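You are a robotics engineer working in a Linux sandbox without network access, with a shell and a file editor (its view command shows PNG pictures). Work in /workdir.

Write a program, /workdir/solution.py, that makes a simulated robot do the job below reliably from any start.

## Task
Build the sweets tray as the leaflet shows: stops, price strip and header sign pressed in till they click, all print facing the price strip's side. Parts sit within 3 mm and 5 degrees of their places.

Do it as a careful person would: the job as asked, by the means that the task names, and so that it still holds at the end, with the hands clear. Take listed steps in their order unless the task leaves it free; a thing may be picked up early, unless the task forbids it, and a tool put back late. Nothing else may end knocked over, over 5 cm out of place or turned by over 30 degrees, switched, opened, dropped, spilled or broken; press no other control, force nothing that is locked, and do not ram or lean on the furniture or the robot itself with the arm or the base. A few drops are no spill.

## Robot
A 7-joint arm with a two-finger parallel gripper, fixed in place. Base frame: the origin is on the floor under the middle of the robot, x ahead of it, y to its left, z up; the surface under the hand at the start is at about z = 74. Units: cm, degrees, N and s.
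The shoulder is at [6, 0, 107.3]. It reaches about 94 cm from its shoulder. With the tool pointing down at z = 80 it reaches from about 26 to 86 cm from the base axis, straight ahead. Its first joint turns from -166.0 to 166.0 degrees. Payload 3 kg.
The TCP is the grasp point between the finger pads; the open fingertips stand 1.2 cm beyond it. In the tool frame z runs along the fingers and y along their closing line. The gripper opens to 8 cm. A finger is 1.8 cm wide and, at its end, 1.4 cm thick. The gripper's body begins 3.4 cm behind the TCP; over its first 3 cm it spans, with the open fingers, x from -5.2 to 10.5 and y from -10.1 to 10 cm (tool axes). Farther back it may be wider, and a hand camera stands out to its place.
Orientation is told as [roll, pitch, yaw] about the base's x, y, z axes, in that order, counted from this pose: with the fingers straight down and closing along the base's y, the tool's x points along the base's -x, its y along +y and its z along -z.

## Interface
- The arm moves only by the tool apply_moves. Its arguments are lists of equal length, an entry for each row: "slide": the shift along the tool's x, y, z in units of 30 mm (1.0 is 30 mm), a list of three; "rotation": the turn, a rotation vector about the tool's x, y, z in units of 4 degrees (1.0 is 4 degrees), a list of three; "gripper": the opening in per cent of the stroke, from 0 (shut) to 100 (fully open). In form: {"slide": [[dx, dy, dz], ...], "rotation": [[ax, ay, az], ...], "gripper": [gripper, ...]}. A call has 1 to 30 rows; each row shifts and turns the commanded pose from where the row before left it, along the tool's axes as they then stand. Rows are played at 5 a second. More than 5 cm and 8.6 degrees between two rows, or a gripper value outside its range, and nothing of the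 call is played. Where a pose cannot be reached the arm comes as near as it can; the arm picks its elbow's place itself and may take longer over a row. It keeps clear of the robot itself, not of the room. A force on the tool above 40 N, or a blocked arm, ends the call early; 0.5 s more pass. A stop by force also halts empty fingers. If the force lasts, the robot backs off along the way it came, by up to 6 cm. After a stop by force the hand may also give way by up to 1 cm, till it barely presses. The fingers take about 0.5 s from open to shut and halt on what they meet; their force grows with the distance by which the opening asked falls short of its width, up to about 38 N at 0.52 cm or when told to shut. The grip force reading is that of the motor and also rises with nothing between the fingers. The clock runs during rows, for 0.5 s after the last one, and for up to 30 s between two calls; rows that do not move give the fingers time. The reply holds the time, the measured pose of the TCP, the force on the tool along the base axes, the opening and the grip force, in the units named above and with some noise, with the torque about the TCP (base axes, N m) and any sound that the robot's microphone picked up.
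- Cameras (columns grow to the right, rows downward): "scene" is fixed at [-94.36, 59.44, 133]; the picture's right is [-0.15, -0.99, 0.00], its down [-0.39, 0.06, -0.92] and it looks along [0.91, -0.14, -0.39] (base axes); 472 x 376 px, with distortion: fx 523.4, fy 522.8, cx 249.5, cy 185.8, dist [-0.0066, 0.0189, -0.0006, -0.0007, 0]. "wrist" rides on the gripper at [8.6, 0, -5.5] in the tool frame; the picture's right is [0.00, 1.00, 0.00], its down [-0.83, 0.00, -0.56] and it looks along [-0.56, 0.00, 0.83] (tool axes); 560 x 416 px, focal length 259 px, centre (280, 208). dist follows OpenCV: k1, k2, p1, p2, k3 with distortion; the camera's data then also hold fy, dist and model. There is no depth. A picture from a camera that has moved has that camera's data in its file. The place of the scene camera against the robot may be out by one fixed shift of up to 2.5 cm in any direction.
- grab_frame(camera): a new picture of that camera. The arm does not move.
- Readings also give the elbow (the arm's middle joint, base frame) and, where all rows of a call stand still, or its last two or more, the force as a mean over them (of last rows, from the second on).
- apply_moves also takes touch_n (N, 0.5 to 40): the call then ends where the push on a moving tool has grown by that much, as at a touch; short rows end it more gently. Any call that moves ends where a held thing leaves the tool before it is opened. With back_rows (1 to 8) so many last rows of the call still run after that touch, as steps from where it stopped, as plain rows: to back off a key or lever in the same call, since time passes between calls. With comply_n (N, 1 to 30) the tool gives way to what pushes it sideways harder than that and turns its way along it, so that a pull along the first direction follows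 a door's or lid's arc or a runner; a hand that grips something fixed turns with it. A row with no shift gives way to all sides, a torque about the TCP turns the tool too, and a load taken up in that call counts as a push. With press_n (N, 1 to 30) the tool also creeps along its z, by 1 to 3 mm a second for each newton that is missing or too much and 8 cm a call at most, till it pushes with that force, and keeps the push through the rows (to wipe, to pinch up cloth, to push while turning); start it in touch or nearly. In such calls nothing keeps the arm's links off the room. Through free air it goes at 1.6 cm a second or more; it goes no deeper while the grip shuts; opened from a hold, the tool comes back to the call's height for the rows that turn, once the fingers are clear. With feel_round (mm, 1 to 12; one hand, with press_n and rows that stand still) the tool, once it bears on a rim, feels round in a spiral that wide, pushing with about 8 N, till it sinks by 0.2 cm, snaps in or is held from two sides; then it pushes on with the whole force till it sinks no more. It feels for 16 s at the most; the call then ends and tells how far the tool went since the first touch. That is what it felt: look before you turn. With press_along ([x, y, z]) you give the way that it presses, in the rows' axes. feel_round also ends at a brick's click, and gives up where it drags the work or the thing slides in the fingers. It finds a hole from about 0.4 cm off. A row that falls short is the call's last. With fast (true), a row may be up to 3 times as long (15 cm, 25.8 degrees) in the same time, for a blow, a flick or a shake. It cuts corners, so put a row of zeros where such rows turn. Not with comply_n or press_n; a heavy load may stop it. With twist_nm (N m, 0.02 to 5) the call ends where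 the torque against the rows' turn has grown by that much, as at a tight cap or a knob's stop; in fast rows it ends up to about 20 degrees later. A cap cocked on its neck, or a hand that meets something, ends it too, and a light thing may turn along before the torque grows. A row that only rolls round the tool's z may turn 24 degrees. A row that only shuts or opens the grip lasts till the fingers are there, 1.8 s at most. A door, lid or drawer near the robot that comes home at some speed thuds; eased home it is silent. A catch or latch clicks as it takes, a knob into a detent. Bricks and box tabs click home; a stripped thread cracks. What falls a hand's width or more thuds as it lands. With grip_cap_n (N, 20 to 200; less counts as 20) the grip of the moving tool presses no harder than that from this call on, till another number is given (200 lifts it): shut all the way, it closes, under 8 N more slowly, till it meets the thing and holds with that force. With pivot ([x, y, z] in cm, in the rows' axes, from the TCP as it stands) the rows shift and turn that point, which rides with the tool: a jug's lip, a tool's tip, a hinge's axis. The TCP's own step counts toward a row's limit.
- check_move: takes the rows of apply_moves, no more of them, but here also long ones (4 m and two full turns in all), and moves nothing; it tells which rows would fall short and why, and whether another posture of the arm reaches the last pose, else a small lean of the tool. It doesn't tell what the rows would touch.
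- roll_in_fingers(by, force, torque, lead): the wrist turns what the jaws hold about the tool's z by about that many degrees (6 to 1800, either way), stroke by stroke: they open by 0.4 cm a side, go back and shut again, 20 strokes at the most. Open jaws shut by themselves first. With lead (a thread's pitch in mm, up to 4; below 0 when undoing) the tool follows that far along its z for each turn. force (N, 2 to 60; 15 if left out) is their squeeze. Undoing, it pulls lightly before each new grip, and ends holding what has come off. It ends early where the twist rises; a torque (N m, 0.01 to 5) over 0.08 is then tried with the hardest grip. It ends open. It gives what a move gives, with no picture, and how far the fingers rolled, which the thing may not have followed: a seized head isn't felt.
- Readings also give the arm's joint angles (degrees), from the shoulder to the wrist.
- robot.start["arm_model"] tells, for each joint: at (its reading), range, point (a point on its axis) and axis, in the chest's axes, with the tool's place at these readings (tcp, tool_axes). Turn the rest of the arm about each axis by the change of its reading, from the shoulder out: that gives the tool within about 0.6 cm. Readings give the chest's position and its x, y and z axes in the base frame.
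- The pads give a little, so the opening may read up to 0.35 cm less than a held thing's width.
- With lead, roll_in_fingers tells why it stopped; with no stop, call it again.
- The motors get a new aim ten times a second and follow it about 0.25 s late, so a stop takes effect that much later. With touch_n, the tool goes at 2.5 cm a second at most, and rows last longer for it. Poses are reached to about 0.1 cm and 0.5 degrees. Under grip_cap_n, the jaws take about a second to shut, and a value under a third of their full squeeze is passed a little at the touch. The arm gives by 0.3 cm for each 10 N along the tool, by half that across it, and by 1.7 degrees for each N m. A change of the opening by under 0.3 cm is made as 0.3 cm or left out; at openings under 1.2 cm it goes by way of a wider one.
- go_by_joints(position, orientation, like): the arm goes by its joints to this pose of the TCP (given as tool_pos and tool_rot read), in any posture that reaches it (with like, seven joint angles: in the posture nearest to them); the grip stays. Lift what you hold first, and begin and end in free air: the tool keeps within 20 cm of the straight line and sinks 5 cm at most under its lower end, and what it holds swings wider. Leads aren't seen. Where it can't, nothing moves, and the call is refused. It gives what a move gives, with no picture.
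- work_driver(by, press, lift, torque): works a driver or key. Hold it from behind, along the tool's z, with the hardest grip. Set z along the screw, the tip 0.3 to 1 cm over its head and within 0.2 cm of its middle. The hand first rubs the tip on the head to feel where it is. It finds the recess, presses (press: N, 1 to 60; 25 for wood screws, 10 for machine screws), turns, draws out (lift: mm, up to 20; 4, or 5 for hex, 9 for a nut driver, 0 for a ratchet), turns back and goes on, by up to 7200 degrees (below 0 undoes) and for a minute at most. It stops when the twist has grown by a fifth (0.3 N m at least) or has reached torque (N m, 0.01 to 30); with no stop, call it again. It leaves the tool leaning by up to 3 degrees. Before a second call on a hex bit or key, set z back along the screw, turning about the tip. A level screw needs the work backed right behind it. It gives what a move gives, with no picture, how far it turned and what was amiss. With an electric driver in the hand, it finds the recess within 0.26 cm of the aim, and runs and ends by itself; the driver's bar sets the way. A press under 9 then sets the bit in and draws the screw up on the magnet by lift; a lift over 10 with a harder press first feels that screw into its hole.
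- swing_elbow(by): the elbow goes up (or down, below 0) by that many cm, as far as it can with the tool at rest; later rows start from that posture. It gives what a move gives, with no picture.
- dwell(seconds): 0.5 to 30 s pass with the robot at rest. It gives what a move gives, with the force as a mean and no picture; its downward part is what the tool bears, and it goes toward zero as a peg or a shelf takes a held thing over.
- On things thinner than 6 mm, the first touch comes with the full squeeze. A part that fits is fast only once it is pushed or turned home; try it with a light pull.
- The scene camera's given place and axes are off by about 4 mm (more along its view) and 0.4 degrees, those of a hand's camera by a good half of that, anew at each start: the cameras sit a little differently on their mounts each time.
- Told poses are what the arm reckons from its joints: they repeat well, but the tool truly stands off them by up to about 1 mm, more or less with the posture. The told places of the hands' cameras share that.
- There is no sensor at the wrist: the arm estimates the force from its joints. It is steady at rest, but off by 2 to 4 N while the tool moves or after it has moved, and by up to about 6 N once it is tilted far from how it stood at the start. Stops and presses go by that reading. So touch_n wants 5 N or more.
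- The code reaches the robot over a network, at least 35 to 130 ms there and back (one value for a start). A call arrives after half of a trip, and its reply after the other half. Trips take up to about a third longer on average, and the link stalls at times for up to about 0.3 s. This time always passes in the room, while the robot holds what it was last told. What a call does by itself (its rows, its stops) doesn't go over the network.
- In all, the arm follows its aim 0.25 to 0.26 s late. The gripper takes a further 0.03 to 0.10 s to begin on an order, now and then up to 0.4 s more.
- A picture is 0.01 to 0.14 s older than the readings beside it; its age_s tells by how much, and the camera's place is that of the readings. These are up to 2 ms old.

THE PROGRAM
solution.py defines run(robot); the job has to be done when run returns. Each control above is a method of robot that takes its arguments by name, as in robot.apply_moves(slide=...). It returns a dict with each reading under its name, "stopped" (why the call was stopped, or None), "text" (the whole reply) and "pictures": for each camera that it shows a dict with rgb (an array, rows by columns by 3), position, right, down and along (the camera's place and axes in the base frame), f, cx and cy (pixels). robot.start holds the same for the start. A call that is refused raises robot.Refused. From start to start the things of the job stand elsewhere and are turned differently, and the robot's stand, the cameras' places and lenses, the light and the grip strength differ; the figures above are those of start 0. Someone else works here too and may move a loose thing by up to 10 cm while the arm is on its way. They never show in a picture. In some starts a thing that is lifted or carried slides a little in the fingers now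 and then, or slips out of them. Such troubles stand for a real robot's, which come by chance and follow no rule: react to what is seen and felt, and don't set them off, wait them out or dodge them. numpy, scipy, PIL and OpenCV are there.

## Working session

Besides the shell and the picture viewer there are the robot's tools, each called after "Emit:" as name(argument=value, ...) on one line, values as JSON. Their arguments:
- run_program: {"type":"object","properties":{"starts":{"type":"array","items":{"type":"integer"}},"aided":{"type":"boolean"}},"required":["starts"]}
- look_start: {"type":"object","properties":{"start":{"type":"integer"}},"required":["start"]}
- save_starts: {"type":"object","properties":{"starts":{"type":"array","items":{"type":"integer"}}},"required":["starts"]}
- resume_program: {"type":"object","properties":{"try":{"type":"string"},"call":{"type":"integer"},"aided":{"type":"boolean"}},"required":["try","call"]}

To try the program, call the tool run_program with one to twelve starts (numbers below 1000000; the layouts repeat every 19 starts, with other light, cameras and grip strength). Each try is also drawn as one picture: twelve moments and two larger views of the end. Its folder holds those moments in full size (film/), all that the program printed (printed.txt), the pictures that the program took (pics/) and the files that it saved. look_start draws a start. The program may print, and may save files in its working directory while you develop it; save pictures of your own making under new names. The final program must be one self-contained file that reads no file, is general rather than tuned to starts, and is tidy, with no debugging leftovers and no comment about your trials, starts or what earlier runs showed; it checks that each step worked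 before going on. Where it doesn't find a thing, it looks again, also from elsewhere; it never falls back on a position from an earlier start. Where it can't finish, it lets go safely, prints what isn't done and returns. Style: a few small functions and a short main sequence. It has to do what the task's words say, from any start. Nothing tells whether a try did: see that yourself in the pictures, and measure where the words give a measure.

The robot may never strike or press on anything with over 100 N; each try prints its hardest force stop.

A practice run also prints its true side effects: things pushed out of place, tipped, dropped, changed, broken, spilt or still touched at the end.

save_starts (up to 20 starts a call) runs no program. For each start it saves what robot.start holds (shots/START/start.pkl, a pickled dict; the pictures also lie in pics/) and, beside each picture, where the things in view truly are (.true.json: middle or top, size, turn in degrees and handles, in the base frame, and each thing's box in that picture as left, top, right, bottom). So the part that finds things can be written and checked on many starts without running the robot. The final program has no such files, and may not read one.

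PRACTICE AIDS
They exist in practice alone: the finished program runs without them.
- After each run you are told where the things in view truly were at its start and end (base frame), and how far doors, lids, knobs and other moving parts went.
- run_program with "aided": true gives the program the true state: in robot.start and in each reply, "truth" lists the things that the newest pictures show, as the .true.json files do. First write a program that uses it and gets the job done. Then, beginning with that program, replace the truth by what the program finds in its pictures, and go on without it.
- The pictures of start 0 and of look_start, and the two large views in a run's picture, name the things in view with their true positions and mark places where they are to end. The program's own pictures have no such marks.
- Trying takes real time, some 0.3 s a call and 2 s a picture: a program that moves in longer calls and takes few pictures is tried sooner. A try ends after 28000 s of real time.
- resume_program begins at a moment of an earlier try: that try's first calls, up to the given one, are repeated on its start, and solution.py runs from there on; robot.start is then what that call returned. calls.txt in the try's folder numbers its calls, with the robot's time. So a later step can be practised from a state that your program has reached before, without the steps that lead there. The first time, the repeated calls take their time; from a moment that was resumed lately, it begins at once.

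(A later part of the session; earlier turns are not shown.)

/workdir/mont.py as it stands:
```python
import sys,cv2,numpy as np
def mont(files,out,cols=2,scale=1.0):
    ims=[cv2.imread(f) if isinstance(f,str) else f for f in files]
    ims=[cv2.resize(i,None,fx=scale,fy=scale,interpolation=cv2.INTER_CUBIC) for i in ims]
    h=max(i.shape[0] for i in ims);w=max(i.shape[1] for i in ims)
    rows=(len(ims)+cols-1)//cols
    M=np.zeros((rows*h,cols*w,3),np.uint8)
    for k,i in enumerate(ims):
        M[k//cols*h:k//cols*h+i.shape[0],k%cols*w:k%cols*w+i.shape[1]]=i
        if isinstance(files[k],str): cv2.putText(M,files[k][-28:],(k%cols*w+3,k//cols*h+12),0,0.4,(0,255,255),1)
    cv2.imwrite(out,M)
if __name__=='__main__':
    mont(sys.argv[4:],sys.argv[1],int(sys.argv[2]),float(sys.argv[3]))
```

View /workdir/v/a.png

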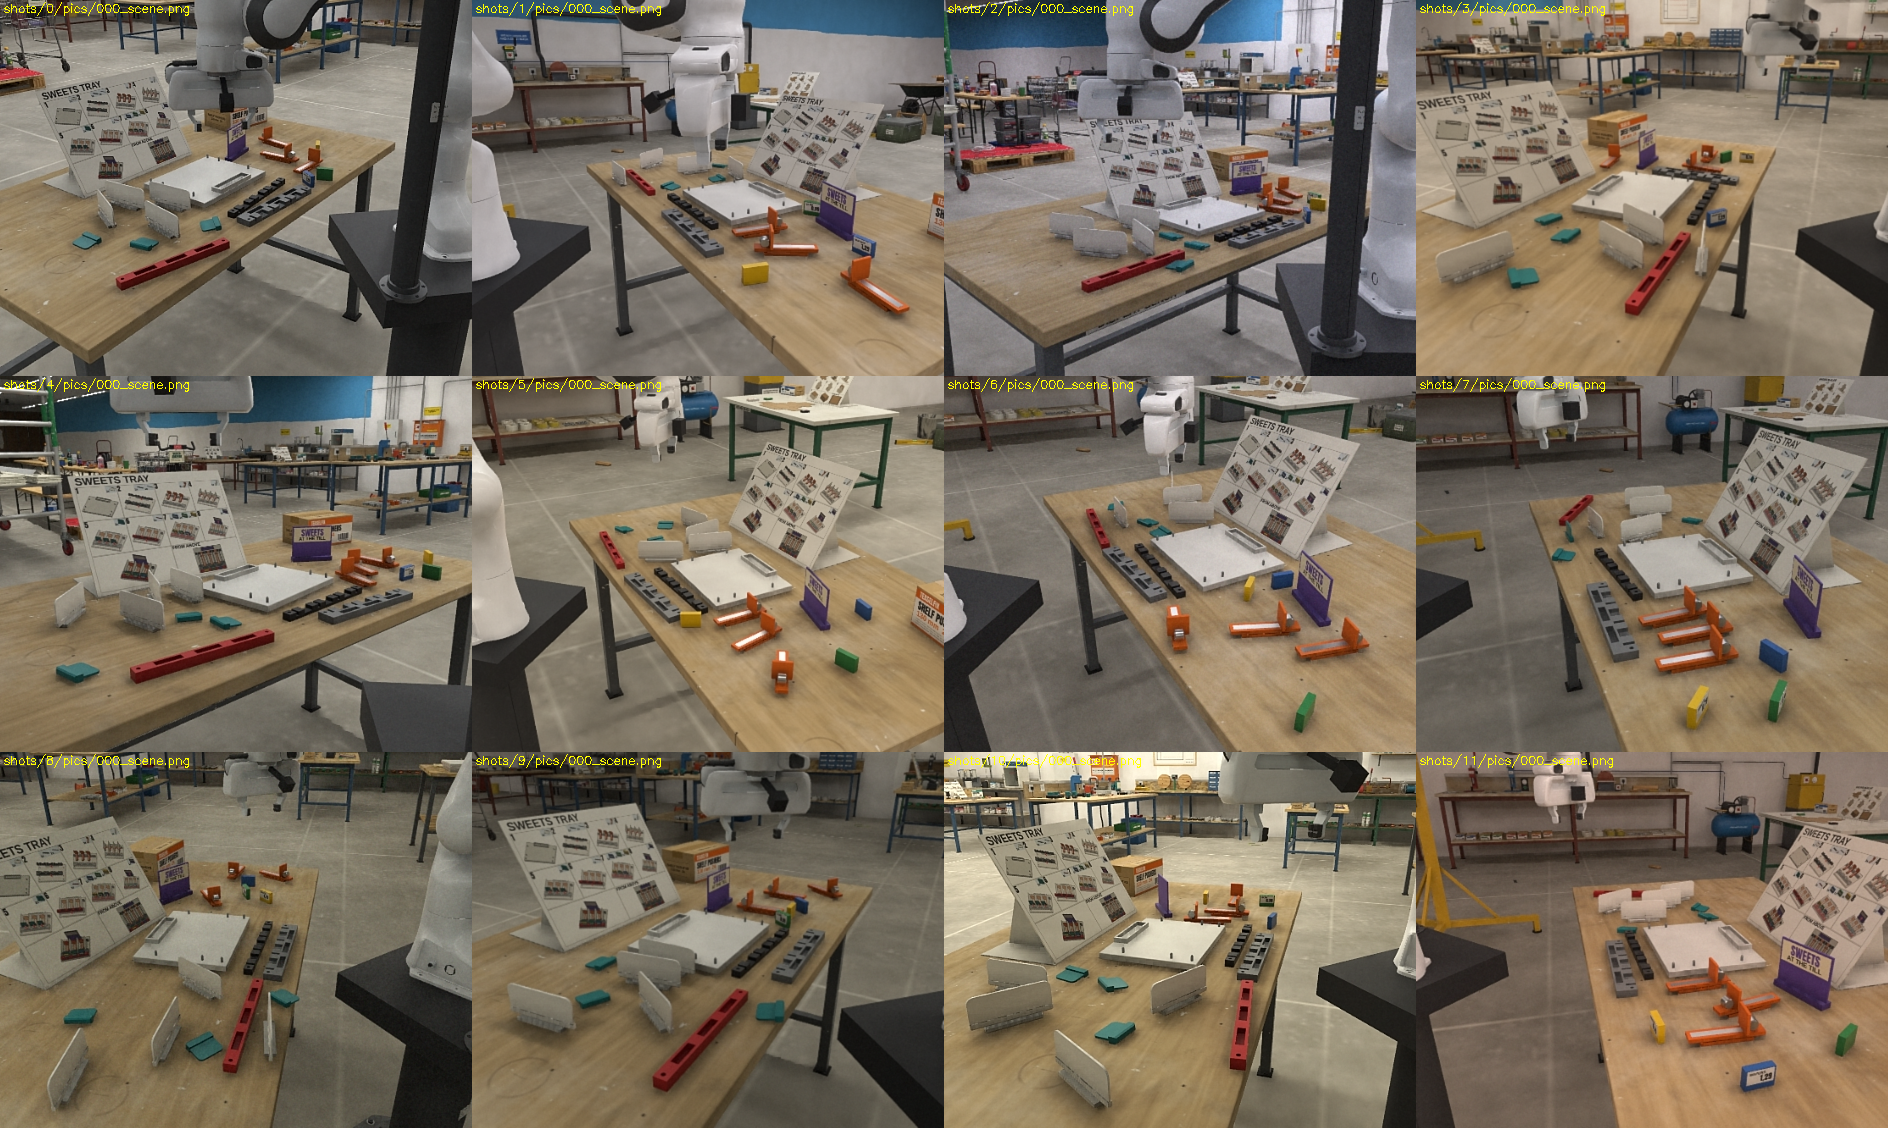

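View /workdir/v/b.png

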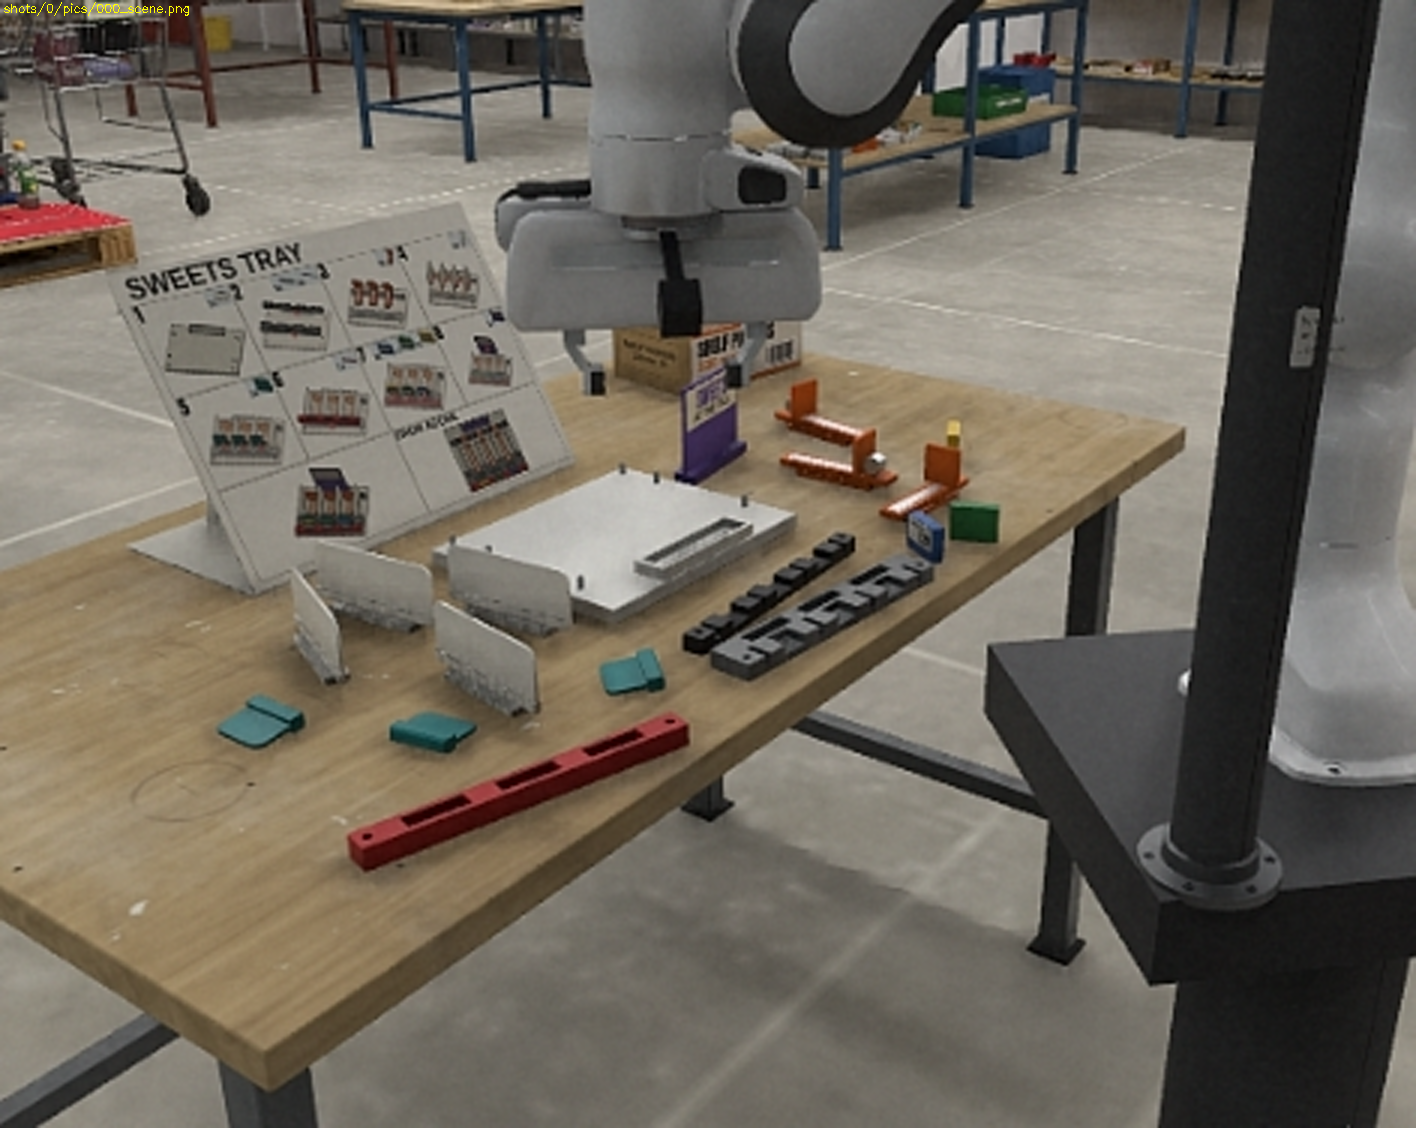

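```bash
cd /workdir; python3 mont.py v/a.png 4 1 $(for i in 12 13 14 15 16 17 18; do echo shots/$i/pics/000_scene.png; done)
python3 mont.py v/b.png 4 0.85 $(for i in 2 3 4 5 6 7 8 9 11 12 14 15; do echo shots/$i/pics/000_wrist.png; done)
python3 - <<'E'
import json,pickle
for s in range(19):
    T={}
    for c in ('scene','wrist'):
        for t in json.load(open(f'shots/{s}/pics/000_{c}.true.json'))['things']:
            T[(t['name'],tuple(t['centre']))]=t
    print(s)
    from itertools import groupby
    L=sorted(T.values(),key=lambda t:t['name'])
    for n,g in groupby(L,key=lambda t:t['name']):
        g=list(g)
        print('   ',n,g[0]['size'] if s in(0,6) else '',[(t['centre'][0],t['centre'][1],t['yaw'])+((t['tilt'],t['centre'][2]) if t['tilt'] else ()) for t in g])
E
```

```text
0
    display tray base [27.0, 22.0, 3.1] [(41.5, 49.9, 135.0)]
    front stop [5.0, 1.2, 4.6] [(11.3, 78.8, -134.0, 97, 74.5), (14.9, 51.0, -176.0, 97, 74.5), (8.3, 66.1, 57.0, 97, 74.5)]
    lane divider [2.0, 12.8, 6.2] [(26.6, 60.2, -39.0), (29.0, 71.4, -38.0), (14.0, 62.2, 126.0), (21.7, 75.4, 111.0)]
    narrow notched rail [25.6, 2.0, 1.6] [(28.2, 37.3, -41.0)]
    price tag [4.6, 1.2, 3.6] [(60.3, 12.3, -18.0), (38.1, 16.5, 70.0), (35.2, 22.0, -164.0)]
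    spring pusher [4.0, 12.8, 5.8] [(46.7, 18.9, -137.0), (55.8, 25.9, 139.0), (70.1, 24.6, -54.0)]
    wide notched rail [25.6, 4.1, 1.6] [(22.8, 33.6, 131.0)]
1
    display tray base  [(47.2, 47.3, -45.0)]
    front stop  [(24.0, 55.1, 70.0, 97, 74.5), (32.0, 84.1, 165.0, 97, 74.5), (35.3, 67.0, -52.0, 97, 74.5)]
    lane divider  [(40.7, 71.3, 34.0), (6.0, 55.8, 46.0), (25.8, 73.2, -50.0), (7.8, 77.7, -16.0)]
    narrow notched rail  [(36.6, 36.6, -45.0)]
    price tag  [(58.8, 6.6, -150.0), (67.3, 42.8, -13.0), (78.1, 22.9, -40.0)]
    spring pusher  [(56.2, 27.6, -56.0), (62.8, 19.4, 103.0), (78.4, 7.2, 40.0)]
    wide notched rail  [(40.5, 24.1, -47.0)]
2
    display tray base  [(50.8, 36.6, -45.0)]
    front stop  [(33.3, 45.1, 48.0, 97, 74.5), (26.8, 38.7, 57.0, 97, 74.5), (13.9, 42.6, 147.0, 97, 74.5)]
    lane divider  [(31.6, 69.5, -20.0), (39.3, 54.0, -30.0), (24.2, 51.4, 118.0), (20.2, 60.6, 167.0)]
    narrow notched rail  [(39.4, 24.9, -45.0)]
    price tag  [(59.1, 2.9, 58.0), (65.8, 2.5, -146.0), (47.9, 8.5, -178.0)]
    spring pusher  [(56.5, 14.7, -29.0), (67.6, 14.5, -49.0), (76.3, 8.7, -66.0)]
    wide notched rail  [(35.2, 20.8, -46.0)]
3
    display tray base  [(47.2, 47.3, -45.0)]
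    front stop  [(20.0, 78.1, 4.0, 97, 74.5), (42.4, 70.5, 114.0, 97, 74.5), (32.7, 68.5, 133.0, 97, 74.5)]
    lane divider  [(25.1, 84.9, 22.0), (26.2, 53.8, -71.0), (19.7, 60.7, -70.0), (12.7, 47.2, -121.0)]
    narrow notched rail  [(36.9, 33.3, -42.0)]
    price tag  [(62.0, 3.9, -129.0), (64.9, 10.1, 108.0), (25.1, 36.9, -85.0)]
    spring pusher  [(77.4, 45.3, -128.0), (59.6, 21.7, -51.0), (69.7, 13.4, 44.0)]
    wide notched rail  [(55.1, 26.7, 44.0)]
4
    display tray base  [(60.4, 38.3, -34.0)]
    front stop  [(36.9, 44.6, 43.0, 97, 74.5), (15.2, 64.2, 60.0, 97, 74.5), (39.4, 52.6, 112.0, 97, 74.5)]
    lane divider  [(51.4, 55.7, -43.0), (47.9, 61.9, -62.0), (34.5, 60.6, -33.0), (36.6, 75.5, -88.0)]
    narrow notched rail  [(49.4, 24.7, -41.0)]
    price tag  [(87.7, -7.2, 3.0), (71.8, -3.7, 48.0), (70.6, 2.8, -45.0)]
    spring pusher  [(67.0, 16.3, -56.0), (76.9, 13.7, -62.0), (84.5, 7.8, 135.0)]
    wide notched rail  [(48.2, 15.9, -48.0)]
5
    display tray base  [(50.8, 36.6, -45.0)]
    front stop  [(19.9, 67.8, 13.0, 97, 74.5), (22.6, 54.3, 45.0, 97, 74.5), (8.3, 60.8, 153.0, 97, 74.5)]
    lane divider  [(40.6, 52.4, -63.0), (35.7, 59.6, 147.0), (29.5, 69.5, 62.0), (28.8, 42.5, 106.0)]
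    narrow notched rail  [(40.5, 26.4, -41.0)]
    price tag  [(48.9, 11.7, -163.0), (83.7, 5.9, 150.0), (85.9, 27.3, 129.0)]
    spring pusher  [(58.9, 17.5, -46.0), (64.7, 9.8, -34.0), (71.9, -0.3, -170.0)]
    wide notched rail  [(35.3, 21.3, -41.0)]
6
    display tray base [27.0, 22.0, 3.1] [(50.8, 43.7, -45.0)]
    front stop [5.0, 1.2, 4.6] [(33.7, 52.5, -39.0, 97, 74.5), (13.7, 67.5, -72.0, 97, 74.5), (27.9, 58.6, 152.0, 97, 74.5)]
    lane divider [2.0, 12.8, 6.2] [(39.5, 62.7, -74.0), (20.1, 57.2, 40.0), (33.0, 75.8, -54.0)]
    narrow notched rail [25.6, 2.0, 1.6] [(40.1, 33.0, -48.0)]
    price strip [25.6, 2.2, 1.8] [(16.2, 50.1, -54.0)]
    price tag [4.6, 1.2, 3.6] [(62.1, 28.1, -94.0), (75.3, -3.0, -107.0), (68.3, 33.6, -146.0)]
    spring pusher [4.0, 12.8, 5.8] [(78.9, 13.9, -60.0), (66.9, 16.2, -69.0), (51.3, 12.1, -156.0)]
    wide notched rail [25.6, 4.1, 1.6] [(35.0, 29.8, -42.0)]
7
    display tray base  [(54.3, 47.3, -45.0)]
    front stop  [(27.3, 40.6, 110.0, 97, 74.5), (21.7, 50.8, 137.0), (45.8, 77.1, 176.0, 97, 74.5)]
    lane divider  [(38.8, 58.7, -28.0), (25.6, 57.5, -131.0), (32.7, 76.8, -49.0), (26.4, 85.3, 131.0)]
    narrow notched rail  [(43.4, 37.1, -41.0)]
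    price tag  [(75.1, 3.2, 89.0), (84.3, 8.7, 87.0), (81.6, 18.6, 150.0)]
    spring pusher  [(62.5, 24.6, -44.0), (68.1, 20.9, -47.0), (70.9, 14.0, -50.0)]
    wide notched rail  [(51.7, 20.0, -48.0)]
8
    display tray base  [(47.2, 40.2, -45.0)]
    front stop  [(10.8, 57.7, -83.0, 97, 74.5), (31.4, 72.8, 59.0, 97, 74.5), (15.0, 37.4, 10.0, 97, 74.5)]
    lane divider  [(26.8, 50.1, -76.0), (6.6, 47.2, 56.0), (15.3, 78.4, 54.0), (15.3, 62.5, 47.0)]
    narrow notched rail  [(35.4, 29.2, -47.0)]
    price tag  [(58.6, 10.6, -174.0), (65.2, 13.5, 163.0), (73.1, 7.5, 54.0)]
    spring pusher  [(84.5, 4.9, 39.0), (68.3, 24.3, 81.0), (73.9, -4.4, 107.0)]
    wide notched rail  [(30.5, 26.1, -47.0)]
9
    display tray base  [(50.8, 36.6, -45.0)]
    front stop  [(45.0, 59.8, 132.0, 97, 74.5), (31.3, 61.9, 108.0, 97, 74.5), (18.5, 33.8, 154.0, 97, 74.5)]
    lane divider  [(33.7, 51.6, -37.0), (38.4, 47.4, -44.0), (25.9, 69.7, -41.0), (22.5, 52.4, 104.0)]
    narrow notched rail  [(40.8, 25.9, -47.0)]
    price tag  [(59.3, 10.4, 138.0), (54.4, 15.0, -166.0), (62.7, 5.7, 10.0)]
    spring pusher  [(75.4, -8.7, 104.0), (65.3, 16.7, -42.0), (75.1, 4.8, -45.0)]
    wide notched rail  [(37.1, 18.7, -44.0)]
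10
    display tray base  [(43.7, 43.7, -45.0)]
    front stop  [(11.6, 68.0, 121.0, 97, 74.5), (36.0, 68.4, -148.0, 97, 74.5), (28.3, 62.5, 3.0, 97, 74.5)]
    lane divider  [(0.9, 76.0, 105.0), (22.3, 81.3, -174.0), (33.3, 78.8, -46.0), (15.0, 54.9, 16.0)]
    narrow notched rail  [(34.8, 29.1, -44.0)]
    price tag  [(72.6, 16.7, -36.0), (60.4, 2.0, -125.0), (42.8, 13.6, 125.0)]
    spring pusher  [(53.6, 27.0, -32.0), (57.5, 18.4, 140.0), (67.7, 9.0, -132.0)]
    wide notched rail  [(27.1, 29.7, -45.0)]
11
    display tray base  [(54.3, 47.3, -45.0)]
    front stop  [(46.4, 69.5, 154.0, 97, 74.5), (40.9, 75.3, 95.0, 97, 74.5), (32.4, 48.5, -153.0, 97, 74.5)]
    lane divider  [(32.0, 57.1, -51.0), (19.5, 60.4, -14.0), (30.3, 69.5, -37.0), (30.4, 79.3, 152.0)]
    narrow notched rail  [(43.7, 36.6, -45.0)]
    price tag  [(64.6, 11.6, -42.0), (91.6, 23.8, -103.0), (82.6, 8.7, 48.0)]
    spring pusher  [(63.1, 29.5, -43.0), (74.2, 26.9, 144.0), (74.5, 16.5, -48.0)]
    wide notched rail  [(44.3, 28.8, -47.0)]
12
    display tray base  [(71.8, -10.0, -90.0)]
    front stop  [(68.4, 41.1, -101.0, 97, 74.5), (79.6, 18.7, -77.0, 97, 74.5), (65.9, 19.9, 103.0, 97, 74.5)]
    lane divider  [(56.9, 23.2, -4.0), (76.3, 10.8, -94.0), (48.6, 13.8, -174.0), (75.7, 30.7, 122.0)]
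    narrow notched rail  [(56.8, -10.0, -90.0)]
    price tag  [(75.4, -30.6, -106.0), (64.8, -28.2, -18.0), (50.6, -27.2, 98.0)]
    spring pusher  [(64.0, -36.6, -90.0), (67.2, -51.2, 94.0), (53.1, -50.0, -144.0)]
    wide notched rail  [(50.7, -9.5, -94.0)]
13
    display tray base  [(54.3, 40.2, -45.0)]
    front stop  [(12.9, 68.3, 171.0, 97, 74.5), (43.2, 68.2, -90.0, 97, 74.5)]
    lane divider  [(24.9, 48.6, 128.0), (35.3, 58.9, -50.0), (30.3, 65.7, -11.0), (25.5, 77.0, 145.0)]
    narrow notched rail  [(40.4, 54.6, -142.0)]
    price strip  [(15.8, 43.9, -46.0)]
    price tag  [(57.1, 7.1, -67.0), (83.4, 13.3, -178.0), (65.4, 10.4, 168.0)]
    spring pusher  [(88.6, 30.6, 124.0), (74.7, 6.3, 155.0), (66.9, 19.9, -130.0)]
    wide notched rail  [(45.7, 22.8, -31.0)]
14
    display tray base  [(47.2, 40.2, -45.0)]
    front stop  [(28.1, 83.0, 69.0, 97, 74.5), (21.8, 68.0, -10.0, 97, 74.5), (19.0, 47.0, 154.0, 97, 74.5)]
    lane divider  [(30.9, 52.7, 129.0), (38.1, 63.1, 42.0), (26.6, 60.2, 122.0), (9.3, 71.9, -10.0)]
    narrow notched rail  [(36.8, 29.5, -44.0)]
    price tag  [(62.5, 28.5, 18.0), (59.9, 2.1, -17.0), (62.3, -4.8, -149.0)]
    spring pusher  [(49.1, 13.6, -28.0), (62.6, 14.5, 139.0), (75.5, 5.1, 27.0)]
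    wide notched rail  [(32.7, 24.5, -41.0)]
15
    display tray base  [(70.2, -12.9, 180.0)]
    front stop  [(68.0, 16.3, 176.0, 97, 74.5), (63.7, 30.1, -132.0, 97, 74.5), (66.1, 4.7, 157.0, 97, 74.5)]
    lane divider  [(75.8, 9.4, -12.0), (57.4, 18.5, 20.0), (87.3, 29.9, 170.0), (76.7, 25.1, 126.0)]
    narrow notched rail  [(52.7, -4.3, -90.0)]
    price tag  [(56.0, -51.6, 114.0), (45.7, -29.3, -105.0), (55.1, -45.1, 115.0)]
    spring pusher  [(61.4, -29.1, 96.0), (59.5, -36.9, 82.0), (68.6, -47.8, 93.0)]
    wide notched rail  [(45.1, -8.2, -85.0)]
16
    display tray base  [(54.3, 33.1, -45.0)]
    front stop  [(15.0, 59.5, 41.0, 97, 74.5), (32.4, 38.3, 173.0, 97, 74.5), (42.6, 72.7, 160.0, 97, 74.5)]
    lane divider  [(43.2, 53.6, 27.0), (59.7, 49.5, -140.0), (28.4, 51.1, -16.0), (31.8, 75.8, 143.0)]
    narrow notched rail  [(43.1, 23.6, -45.0)]
    price tag  [(65.1, 6.6, 33.0), (62.5, -3.8, 177.0), (77.2, 12.2, -131.0)]
    spring pusher  [(63.1, 14.1, -24.0), (86.7, 7.0, 31.0), (77.7, -1.3, -42.0)]
    wide notched rail  [(39.0, 17.6, -49.0)]
17
    display tray base  [(50.8, 43.7, -45.0)]
    front stop  [(10.6, 50.7, 102.0, 97, 74.5), (15.1, 63.8, 137.0, 97, 74.5), (17.6, 79.6, -58.0, 97, 74.5)]
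    lane divider  [(37.8, 75.7, 47.0), (25.7, 56.5, -44.0), (25.3, 62.7, -44.0), (26.4, 71.7, -54.0)]
    narrow notched rail  [(40.2, 33.1, -45.0)]
    price tag  [(77.3, 0.6, -156.0), (69.1, 5.1, -56.0), (56.0, 10.0, -95.0)]
    spring pusher  [(63.6, 25.9, -48.0), (65.0, 18.4, -45.0), (81.5, 13.5, -120.0)]
    wide notched rail  [(43.4, 21.6, -39.0)]
18
    display tray base  [(40.2, 40.2, -45.0)]
    front stop  [(15.4, 71.2, 99.0, 97, 74.5), (26.6, 67.6, -143.0, 97, 74.5), (9.6, 39.7, -4.0, 97, 74.5)]
    lane divider  [(34.0, 61.9, -43.0), (28.9, 74.1, 48.0), (14.0, 60.7, -41.0), (4.4, 69.2, -112.0)]
    narrow notched rail  [(33.0, 25.4, -41.0)]
    price tag  [(71.6, 21.3, 162.0), (43.6, 10.7, 122.0), (39.2, 7.4, 125.0)]
    spring pusher  [(52.6, 15.1, 160.0), (70.3, 35.6, -155.0), (63.5, 3.0, 12.0)]
    wide notched rail  [(25.0, 23.6, -45.0)]
```

View /workdir/v/a.png

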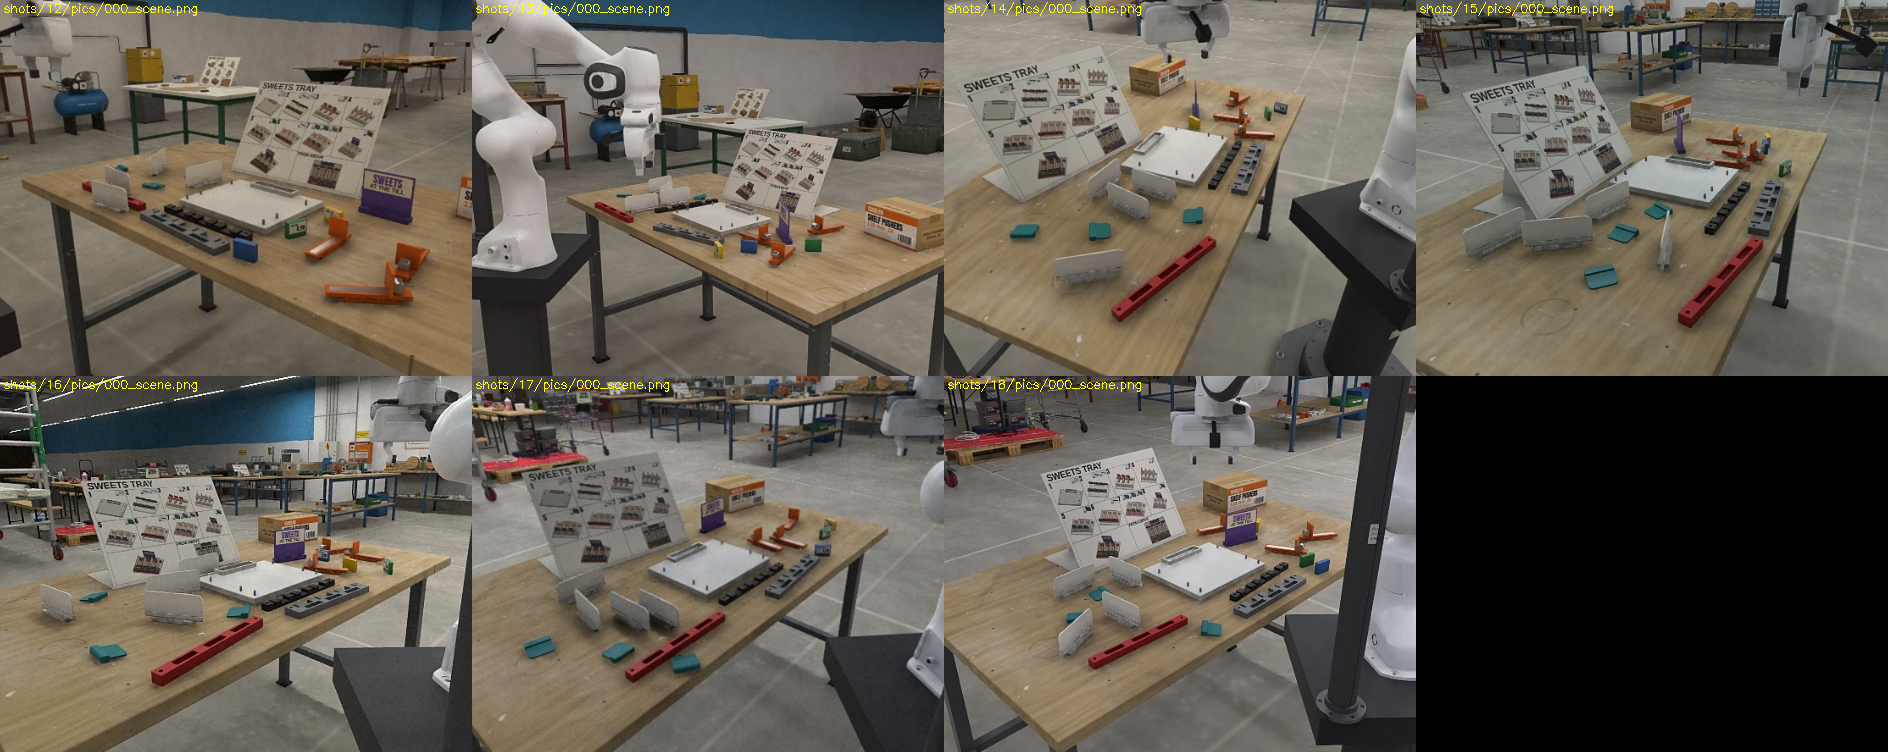

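View /workdir/v/b.png

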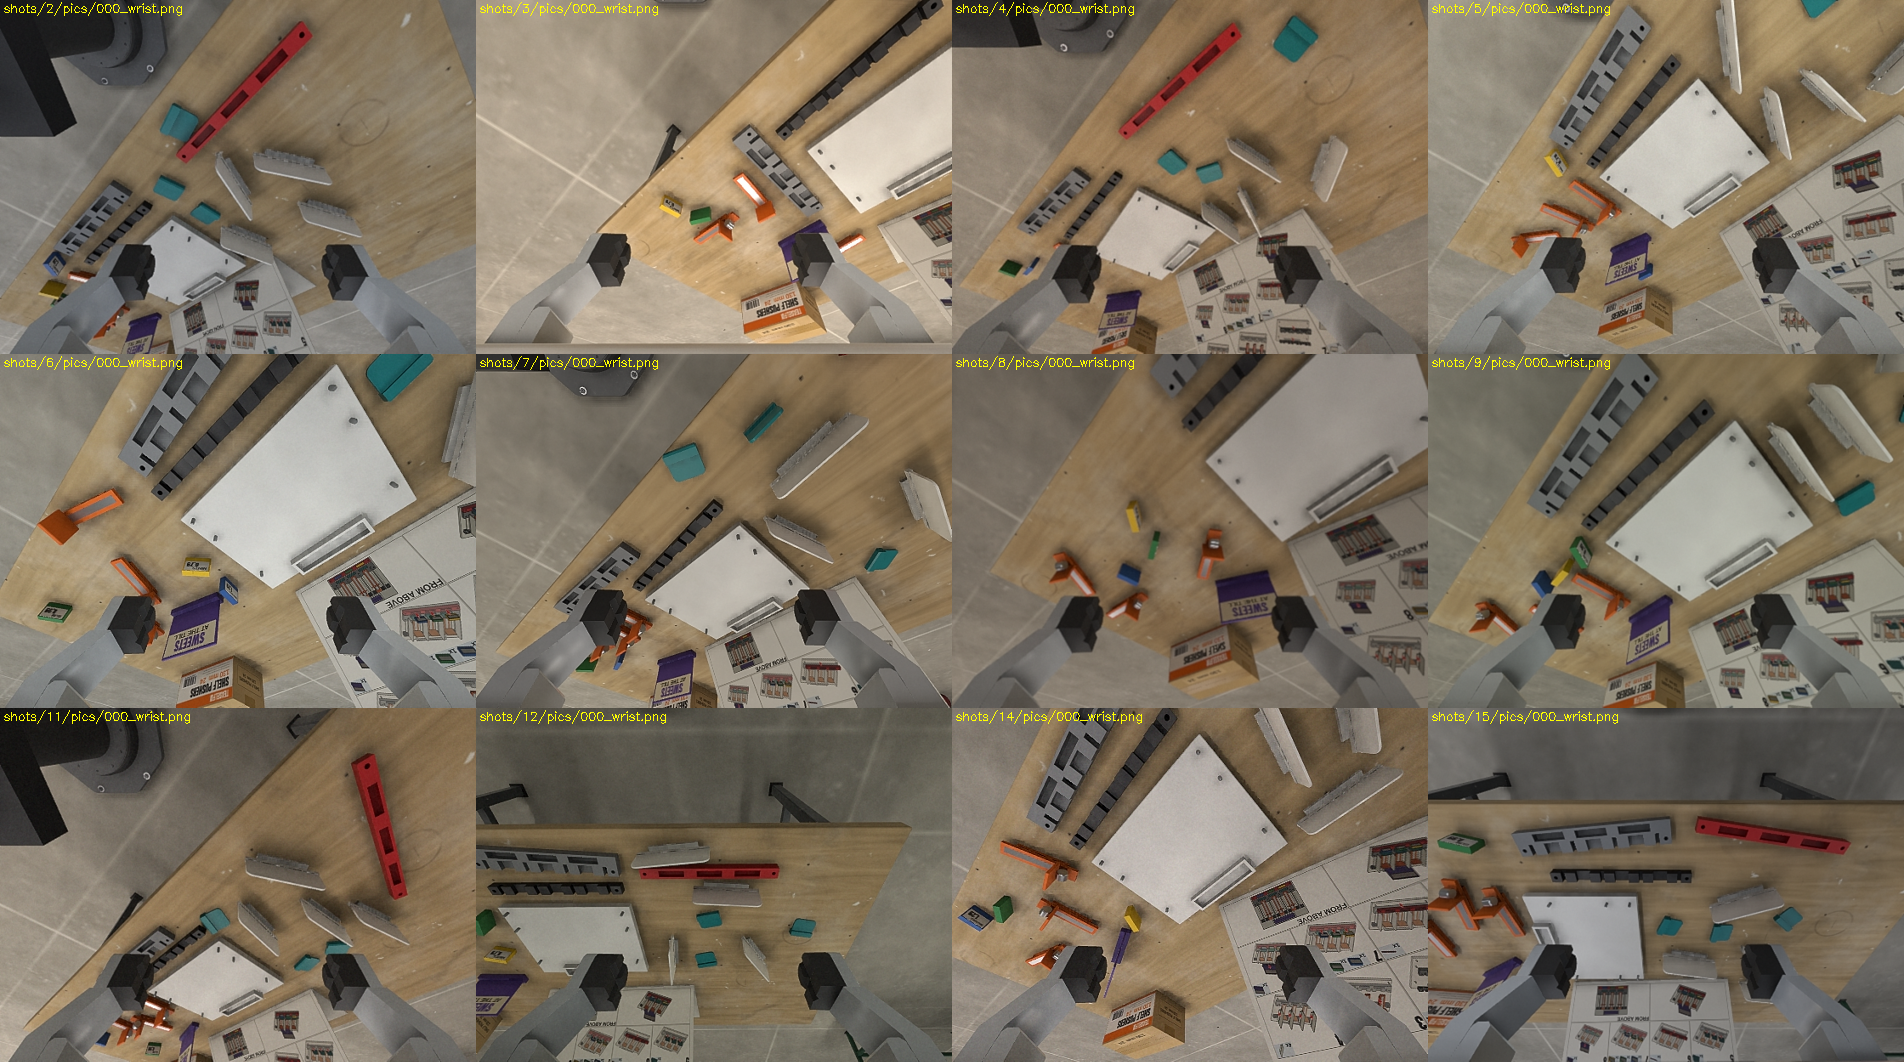

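```bash
cd /workdir; cat > lib0.py <<'E'
import numpy as np, cv2, pickle, json, time
from scipy.spatial.transform import Rotation as Rot
R0=np.diag([-1.,1.,-1.])
def rpy2R(r): return Rot.from_euler('xyz',r,degrees=True).as_matrix()@R0
def R2rpy(R): return Rot.from_matrix(R@R0).as_euler('xyz',degrees=True)
CAMP=np.array([8.6,0,-5.5]); 
CAMR=np.array([[0,1,0],[-0.829,0,-0.559],[-0.559,0,0.829]]).T
def look_pose(cam,target,up=(0,0,1)):
    a=np.array(target,float)-cam; a/=np.linalg.norm(a)
    d=np.array(up,float); d=d-a*(a@d); d/=np.linalg.norm(d)
    r=np.cross(d,a)
    Rc=np.stack([r,d,a],1)
    U,_,V=np.linalg.svd(Rc@CAMR.T); R=U@V
    return np.array(cam)-R@CAMP,R
class Arm:
    def __init__(s,robot):
        s.r=robot; s.last=robot.start; s.p=np.array(robot.start['tool_pos']); s.R=rpy2R(robot.start['tool_rot']); s.g=100; s.n=0
    def rows(s,p,R,step=4.5,turn=8):
        rv=Rot.from_matrix(s.R.T@R).as_rotvec(); d=np.array(p)-s.p
        n=max(1,int(np.ceil(max(np.linalg.norm(d)/step,np.degrees(np.linalg.norm(rv))/turn))))
        S=[];T=[]
        for i in range(n):
            Ri=s.R@Rot.from_rotvec(rv*i/n).as_matrix()
            S.append(list(map(float,Ri.T@d/n/3)));T.append(list(map(float,np.degrees(rv)/n/4)))
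        return S,T
    def move(s,p,R=None,g=None,step=4.5,**k):
        R=s.R if R is None else R
        if g is not None: s.g=g
        S,T=s.rows(p,R,step)
        for i in range(0,len(S),30):
            s.last=s.r.apply_moves(slide=S[i:i+30],rotation=T[i:i+30],gripper=[s.g]*len(S[i:i+30]),**k)
        s.p=np.array(p,float);s.R=R
        err=np.linalg.norm(np.array(s.last['tool_pos'])-s.p)
        if err>0.3 or s.last['stopped']:
            print('ERR',err,s.last['text']); s.p=np.array(s.last['tool_pos']); s.R=rpy2R(s.last['tool_rot'])
        return s.last
    def snap(s,name):
        o=s.r.grab_frame(camera='wrist'); pickle.dump(o,open(name+'.pkl','wb')); cv2.imwrite(name+'.png',o['pictures']['wrist']['rgb'][...,::-1]); return o
def ray(c,u,v):
    return np.array(c['along'])+np.array(c['right'])*(u-c['cx'])/c['f']+np.array(c['down'])*(v-c['cy'])/c['f']
def hit(c,u,v,z):
    d=ray(c,u,v); p=np.array(c['position']); return p+d*(z-p[2])/d[2]
E
python3 mont.py v/a.png 2 2 shots/18/pics/000_scene.png shots/18/pics/000_wrist.png
```

```text
(no output)
```

View /workdir/v/a.png

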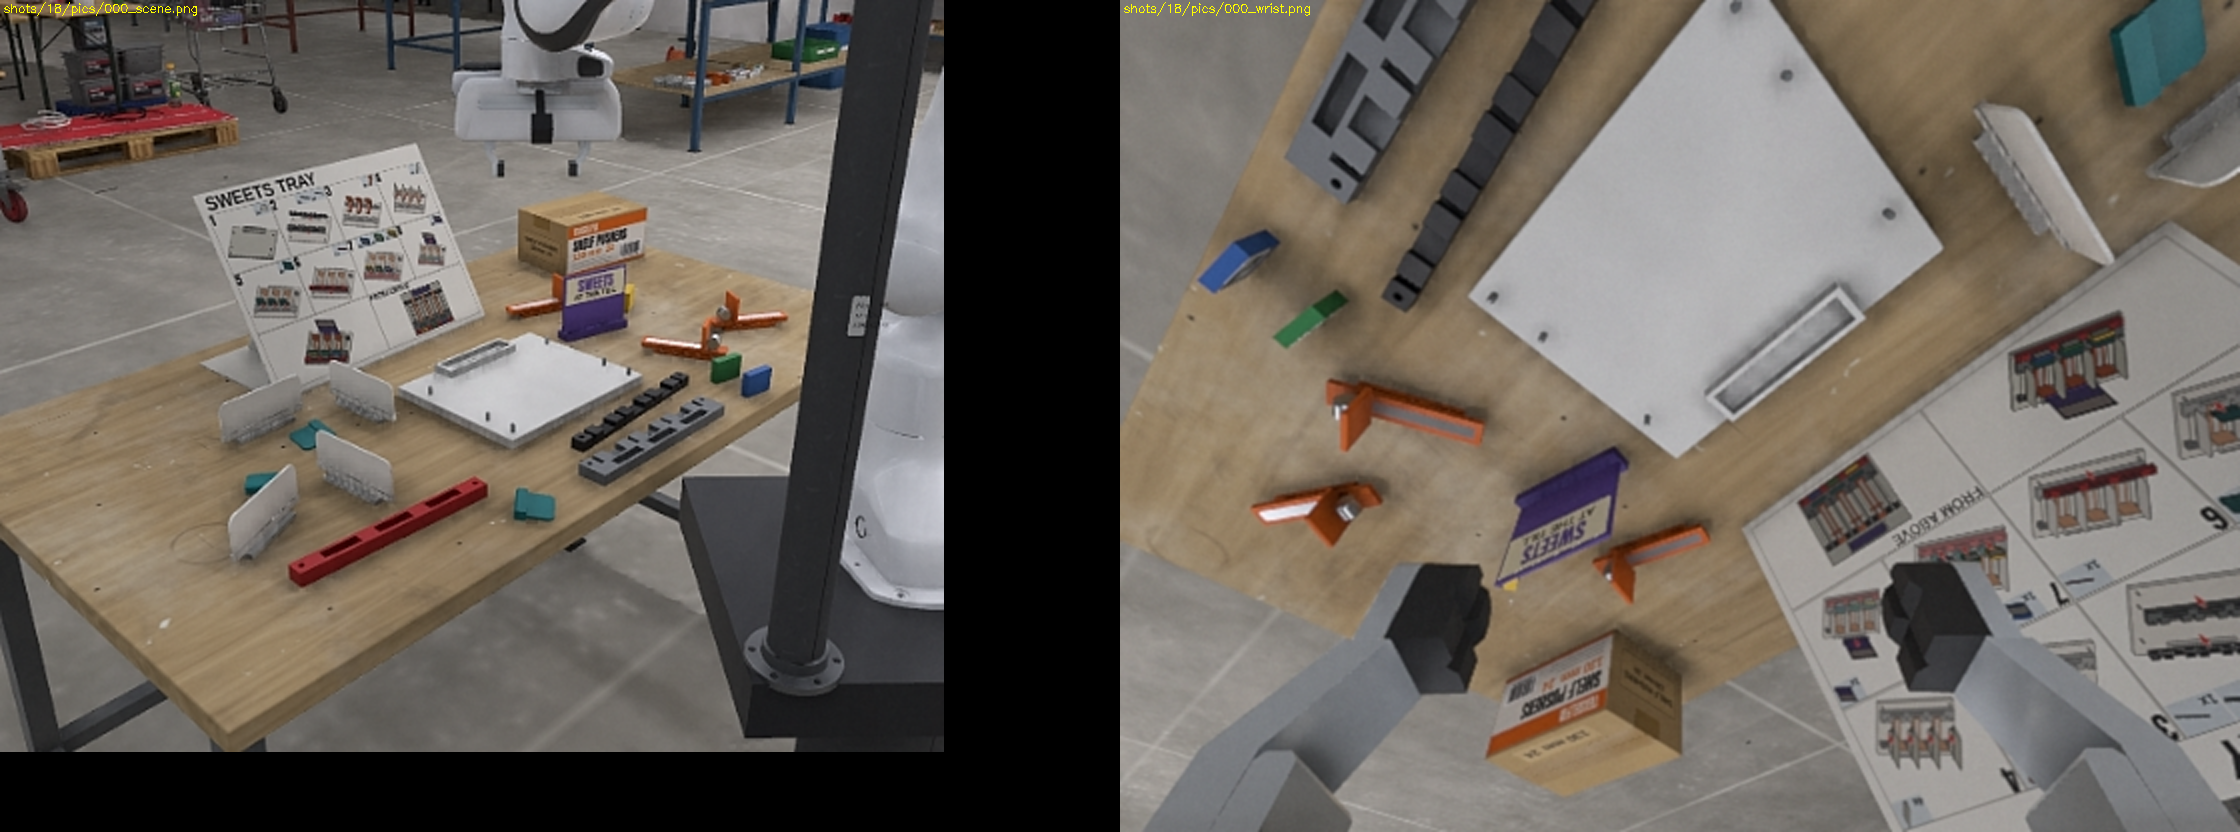

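```bash
cd /workdir; python3 - <<'E'
from lib0 import *
d=pickle.load(open('shots/18/start.pkl','rb'));w=d['pictures']['wrist'];s=d['pictures']['scene']
a=hit(w,311.5,264,74.3);b=hit(w,527.5,111,74.3);print(a,b,np.linalg.norm(a-b), hit(s,242,158,74.3))
u=(a-b)/np.linalg.norm(a-b); n=np.array([-u[1],u[0],0])
print(u,n)
for (px,c) in (((96.5,97.5),b),((208.5,71.5),a)):
    r=ray(s,*px);p=s['position']; t=((c-p)@u)/(r@u); q=p+t*r; print(q,(q-c)@n,q[2]-74.3)
E
```

```text
[67.9098565  45.36816968 74.3       ] [36.83369758 74.11183384 74.3       ] 42.33114553817136 [73.87184872 44.89223145 74.3       ]
[ 0.73412043 -0.67901928  0.        ] [0.67901928 0.73412043 0.        ]
[ 45.23407152  83.19388246 103.22158881] 12.37133338167815 28.921588809525403
[ 77.23922528  55.45459934 102.8517758 ] 13.73947543496379 28.55177579718658
```

```bash
cd /workdir; cat lib0.py > solution.py; cat >> solution.py <<'E'
def run(robot):
    A=Arm(robot)
    print(robot.start.get('truth'))
    u=np.array([0.734,-0.679,0]);n=np.array([0.679,0.734,0]);z=np.array([0,0,1.])
    b=np.array([52.4,59.7,74.3]);up=n*0.41+z*0.912;N=-n*0.912+z*0.41
    def see(a,h,d,name,lift=0):
        t=b+u*a+up*h
        p,R=look_pose(t+N*d+up*lift,t+up*1.5,up)
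        t0=time.time();o=A.move(p,R);print(name,time.time()-t0,list(o.keys()),list(o['pictures'].keys()));A.snap(name)
    see(0,16,26,'all')
    for i,a in enumerate((-15,-5,5,15)): see(a,24,13,f'r0_{i}')
    for i,a in enumerate((15,5,-5,-15)): see(a,15,13,f'r1_{3-i}')
    for i,a in enumerate((-9,10)): see(a,5.5,13,f'r2_{i}',3)
    A.move(A.p+[0,0,15])
    A.move([40,38,105],rpy2R([0,0,45]))
    print(A.last['text'])
E
```

```text
(no output)
```

Emit:
run_program(starts=[18], aided=true)

```text
start 18: the program ran to its end; ended at 19 s after 24 calls; force stops 0; side effects: none; picture: runs/003_start18/film.png
truly, at the start (base frame, cm): display tray base middle [40.2, 40.2, 75.5], turned -45.0 degrees; narrow notched rail middle [33.0, 25.4, 74.8], turned -41.0 degrees; wide notched rail middle [25.0, 23.6, 74.8], turned -45.0 degrees; lane divider middle [34.0, 61.9, 77.1], turned -43.0 degrees; lane divider middle [28.9, 74.1, 77.1], turned 48.0 degrees; lane divider middle [14.0, 60.7, 77.1], turned -41.0 degrees; lane divider middle [4.4, 69.2, 77.1], turned -112.0 degrees; spring pusher middle [52.6, 15.1, 76.9], turned 160.0 degrees; price tag middle [71.6, 21.3, 75.8], turned 162.0 degrees; spring pusher middle [70.3, 35.6, 76.9], turned -155.0 degrees; price tag middle [43.6, 10.7, 75.8], turned 122.0 degrees; spring pusher middle [63.5, 3.0, 76.9], turned 12.0 degrees; price tag middle [39.2, 7.4, 75.8], turned 125.0 degrees; front stop middle [15.4, 71.2, 74.5], turned 99.0 degrees; front stop middle [26.6, 67.6, 74.5], turned -143.0 degrees; front stop middle [9.6, 39.7, 74.5], turned -4.0 degrees
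truly, at the end (base frame, cm): display tray base middle [40.2, 40.2, 75.5], turned -45.0 degrees; narrow notched rail middle [33.0, 25.4, 74.8], turned -41.0 degrees; wide notched rail middle [25.0, 23.6, 74.8], turned -45.0 degrees; lane divider middle [34.0, 61.9, 77.1], turned -43.0 degrees; lane divider middle [28.9, 74.1, 77.1], turned 48.0 degrees; lane divider middle [14.0, 60.7, 77.1], turned -41.0 degrees; lane divider middle [4.4, 69.2, 77.1], turned -112.0 degrees; spring pusher middle [52.6, 15.1, 76.9], turned 160.0 degrees; price tag middle [71.6, 21.3, 75.8], turned 162.0 degrees; spring pusher middle [70.3, 35.6, 76.9], turned -155.0 degrees; price tag middle [43.6, 10.7, 75.8], turned 122.0 degrees; spring pusher middle [63.5, 3.0, 76.9], turned 12.0 degrees; price tag middle [39.2, 7.4, 75.8], turned 125.0 degrees; front stop middle [15.4, 71.2, 74.5], turned 99.0 degrees; front stop middle [26.6, 67.6, 74.5], turned -143.0 degrees; front stop middle [9.6, 39.7, 74.5], turned -4.0 degrees
 'elbow', "joints allow a turn about the tool's z of", 'chest position', 'chest axes', 'truth', 'pictures'] []
r0_2 0.6319437026977539 ['stopped', 'text', 't', 'tool_pos', 'tool_rot', 'contact_force', 'moment', 'width', 'grip_force', 'joint angles', 'elbow', "joints allow a turn about the tool's z of", 'chest position', 'chest axes', 'truth', 'pictures'] []
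r0_3 0.5668072700500488 ['stopped', 'text', 't', 'tool_pos', 'tool_rot', 'contact_force', 'moment', 'width', 'grip_force', 'joint angles', 'elbow', "joints allow a turn about the tool's z of", 'chest position', 'chest axes', 'truth', 'pictures'] []
r1_3 0.5166287422180176 ['stopped', 'text', 't', 'tool_pos', 'tool_rot', 'contact_force', 'moment', 'width', 'grip_force', 'joint angles', 'elbow', "joints allow a turn about the tool's z of", 'chest position', 'chest axes', 'truth', 'pictures'] []
r1_2 0.5324170589447021 ['stopped', 'text', 't', 'tool_pos', 'tool_rot', 'contact_force', 'moment', 'width', 'grip_force', 'joint angles', 'elbow', "joints allow a turn about the tool's z of", 'chest position', 'chest axes', 'truth', 'pictures'] []
r1_1 0.8765683174133301 ['stopped', 'text', 't', 'tool_pos', 'tool_rot', 'contact_force', 'moment', 'width', 'grip_force', 'joint angles', 'elbow', "joints allow a turn about the tool's z of", 'chest position', 'chest axes', 'truth', 'pictures'] []
r1_0 0.5307478904724121 ['stopped', 'text', 't', 'tool_pos', 'tool_rot', 'contact_force', 'moment', 'width', 'grip_force', 'joint angles', 'elbow', "joints allow a turn about the tool's z of", 'chest position', 'chest axes', 'truth', 'pictures'] []
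r2_0 0.5301203727722168 ['stopped', 'text', 't', 'tool_pos', 'tool_rot', 'contact_force', 'moment', 'width', 'grip_force', 'joint angles', 'elbow', "joints allow a turn about the tool's z of", 'chest position', 'chest axes', 'truth', 'pictures'] []
r2_1 0.7522509098052979 ['stopped', 'text', 't', 'tool_pos', 'tool_rot', 'contact_force', 'moment', 'width', 'grip_force', 'joint angles', 'elbow', "joints allow a turn about the tool's z of", 'chest position', 'chest axes', 'truth', 'pictures'] []
t: 19.0
tool_pos: [40.0, 38.03, 105.1]
tool_rot: [0.0, -0.3, 44.7]
contact_force: [0.7, 0.6, 0.2]
moment: [-0.14, 0.17, 0.15]
width: 7.99
grip_force: 0.0
joint angles: [36.0, -5.4, 12.0, 127.9, 1.3, 57.0, 2.5]
elbow: [9.11, 4.39, 139.5]
joints allow a turn about the tool's z of: [110.0, -210.0]
chest position: [0.01, 0.01, 107.28]
chest axes: [[1.0, 0.0, 0.0], [0.0, 1.0, 0.0], [0.0, 0.0, 1.0]]
```

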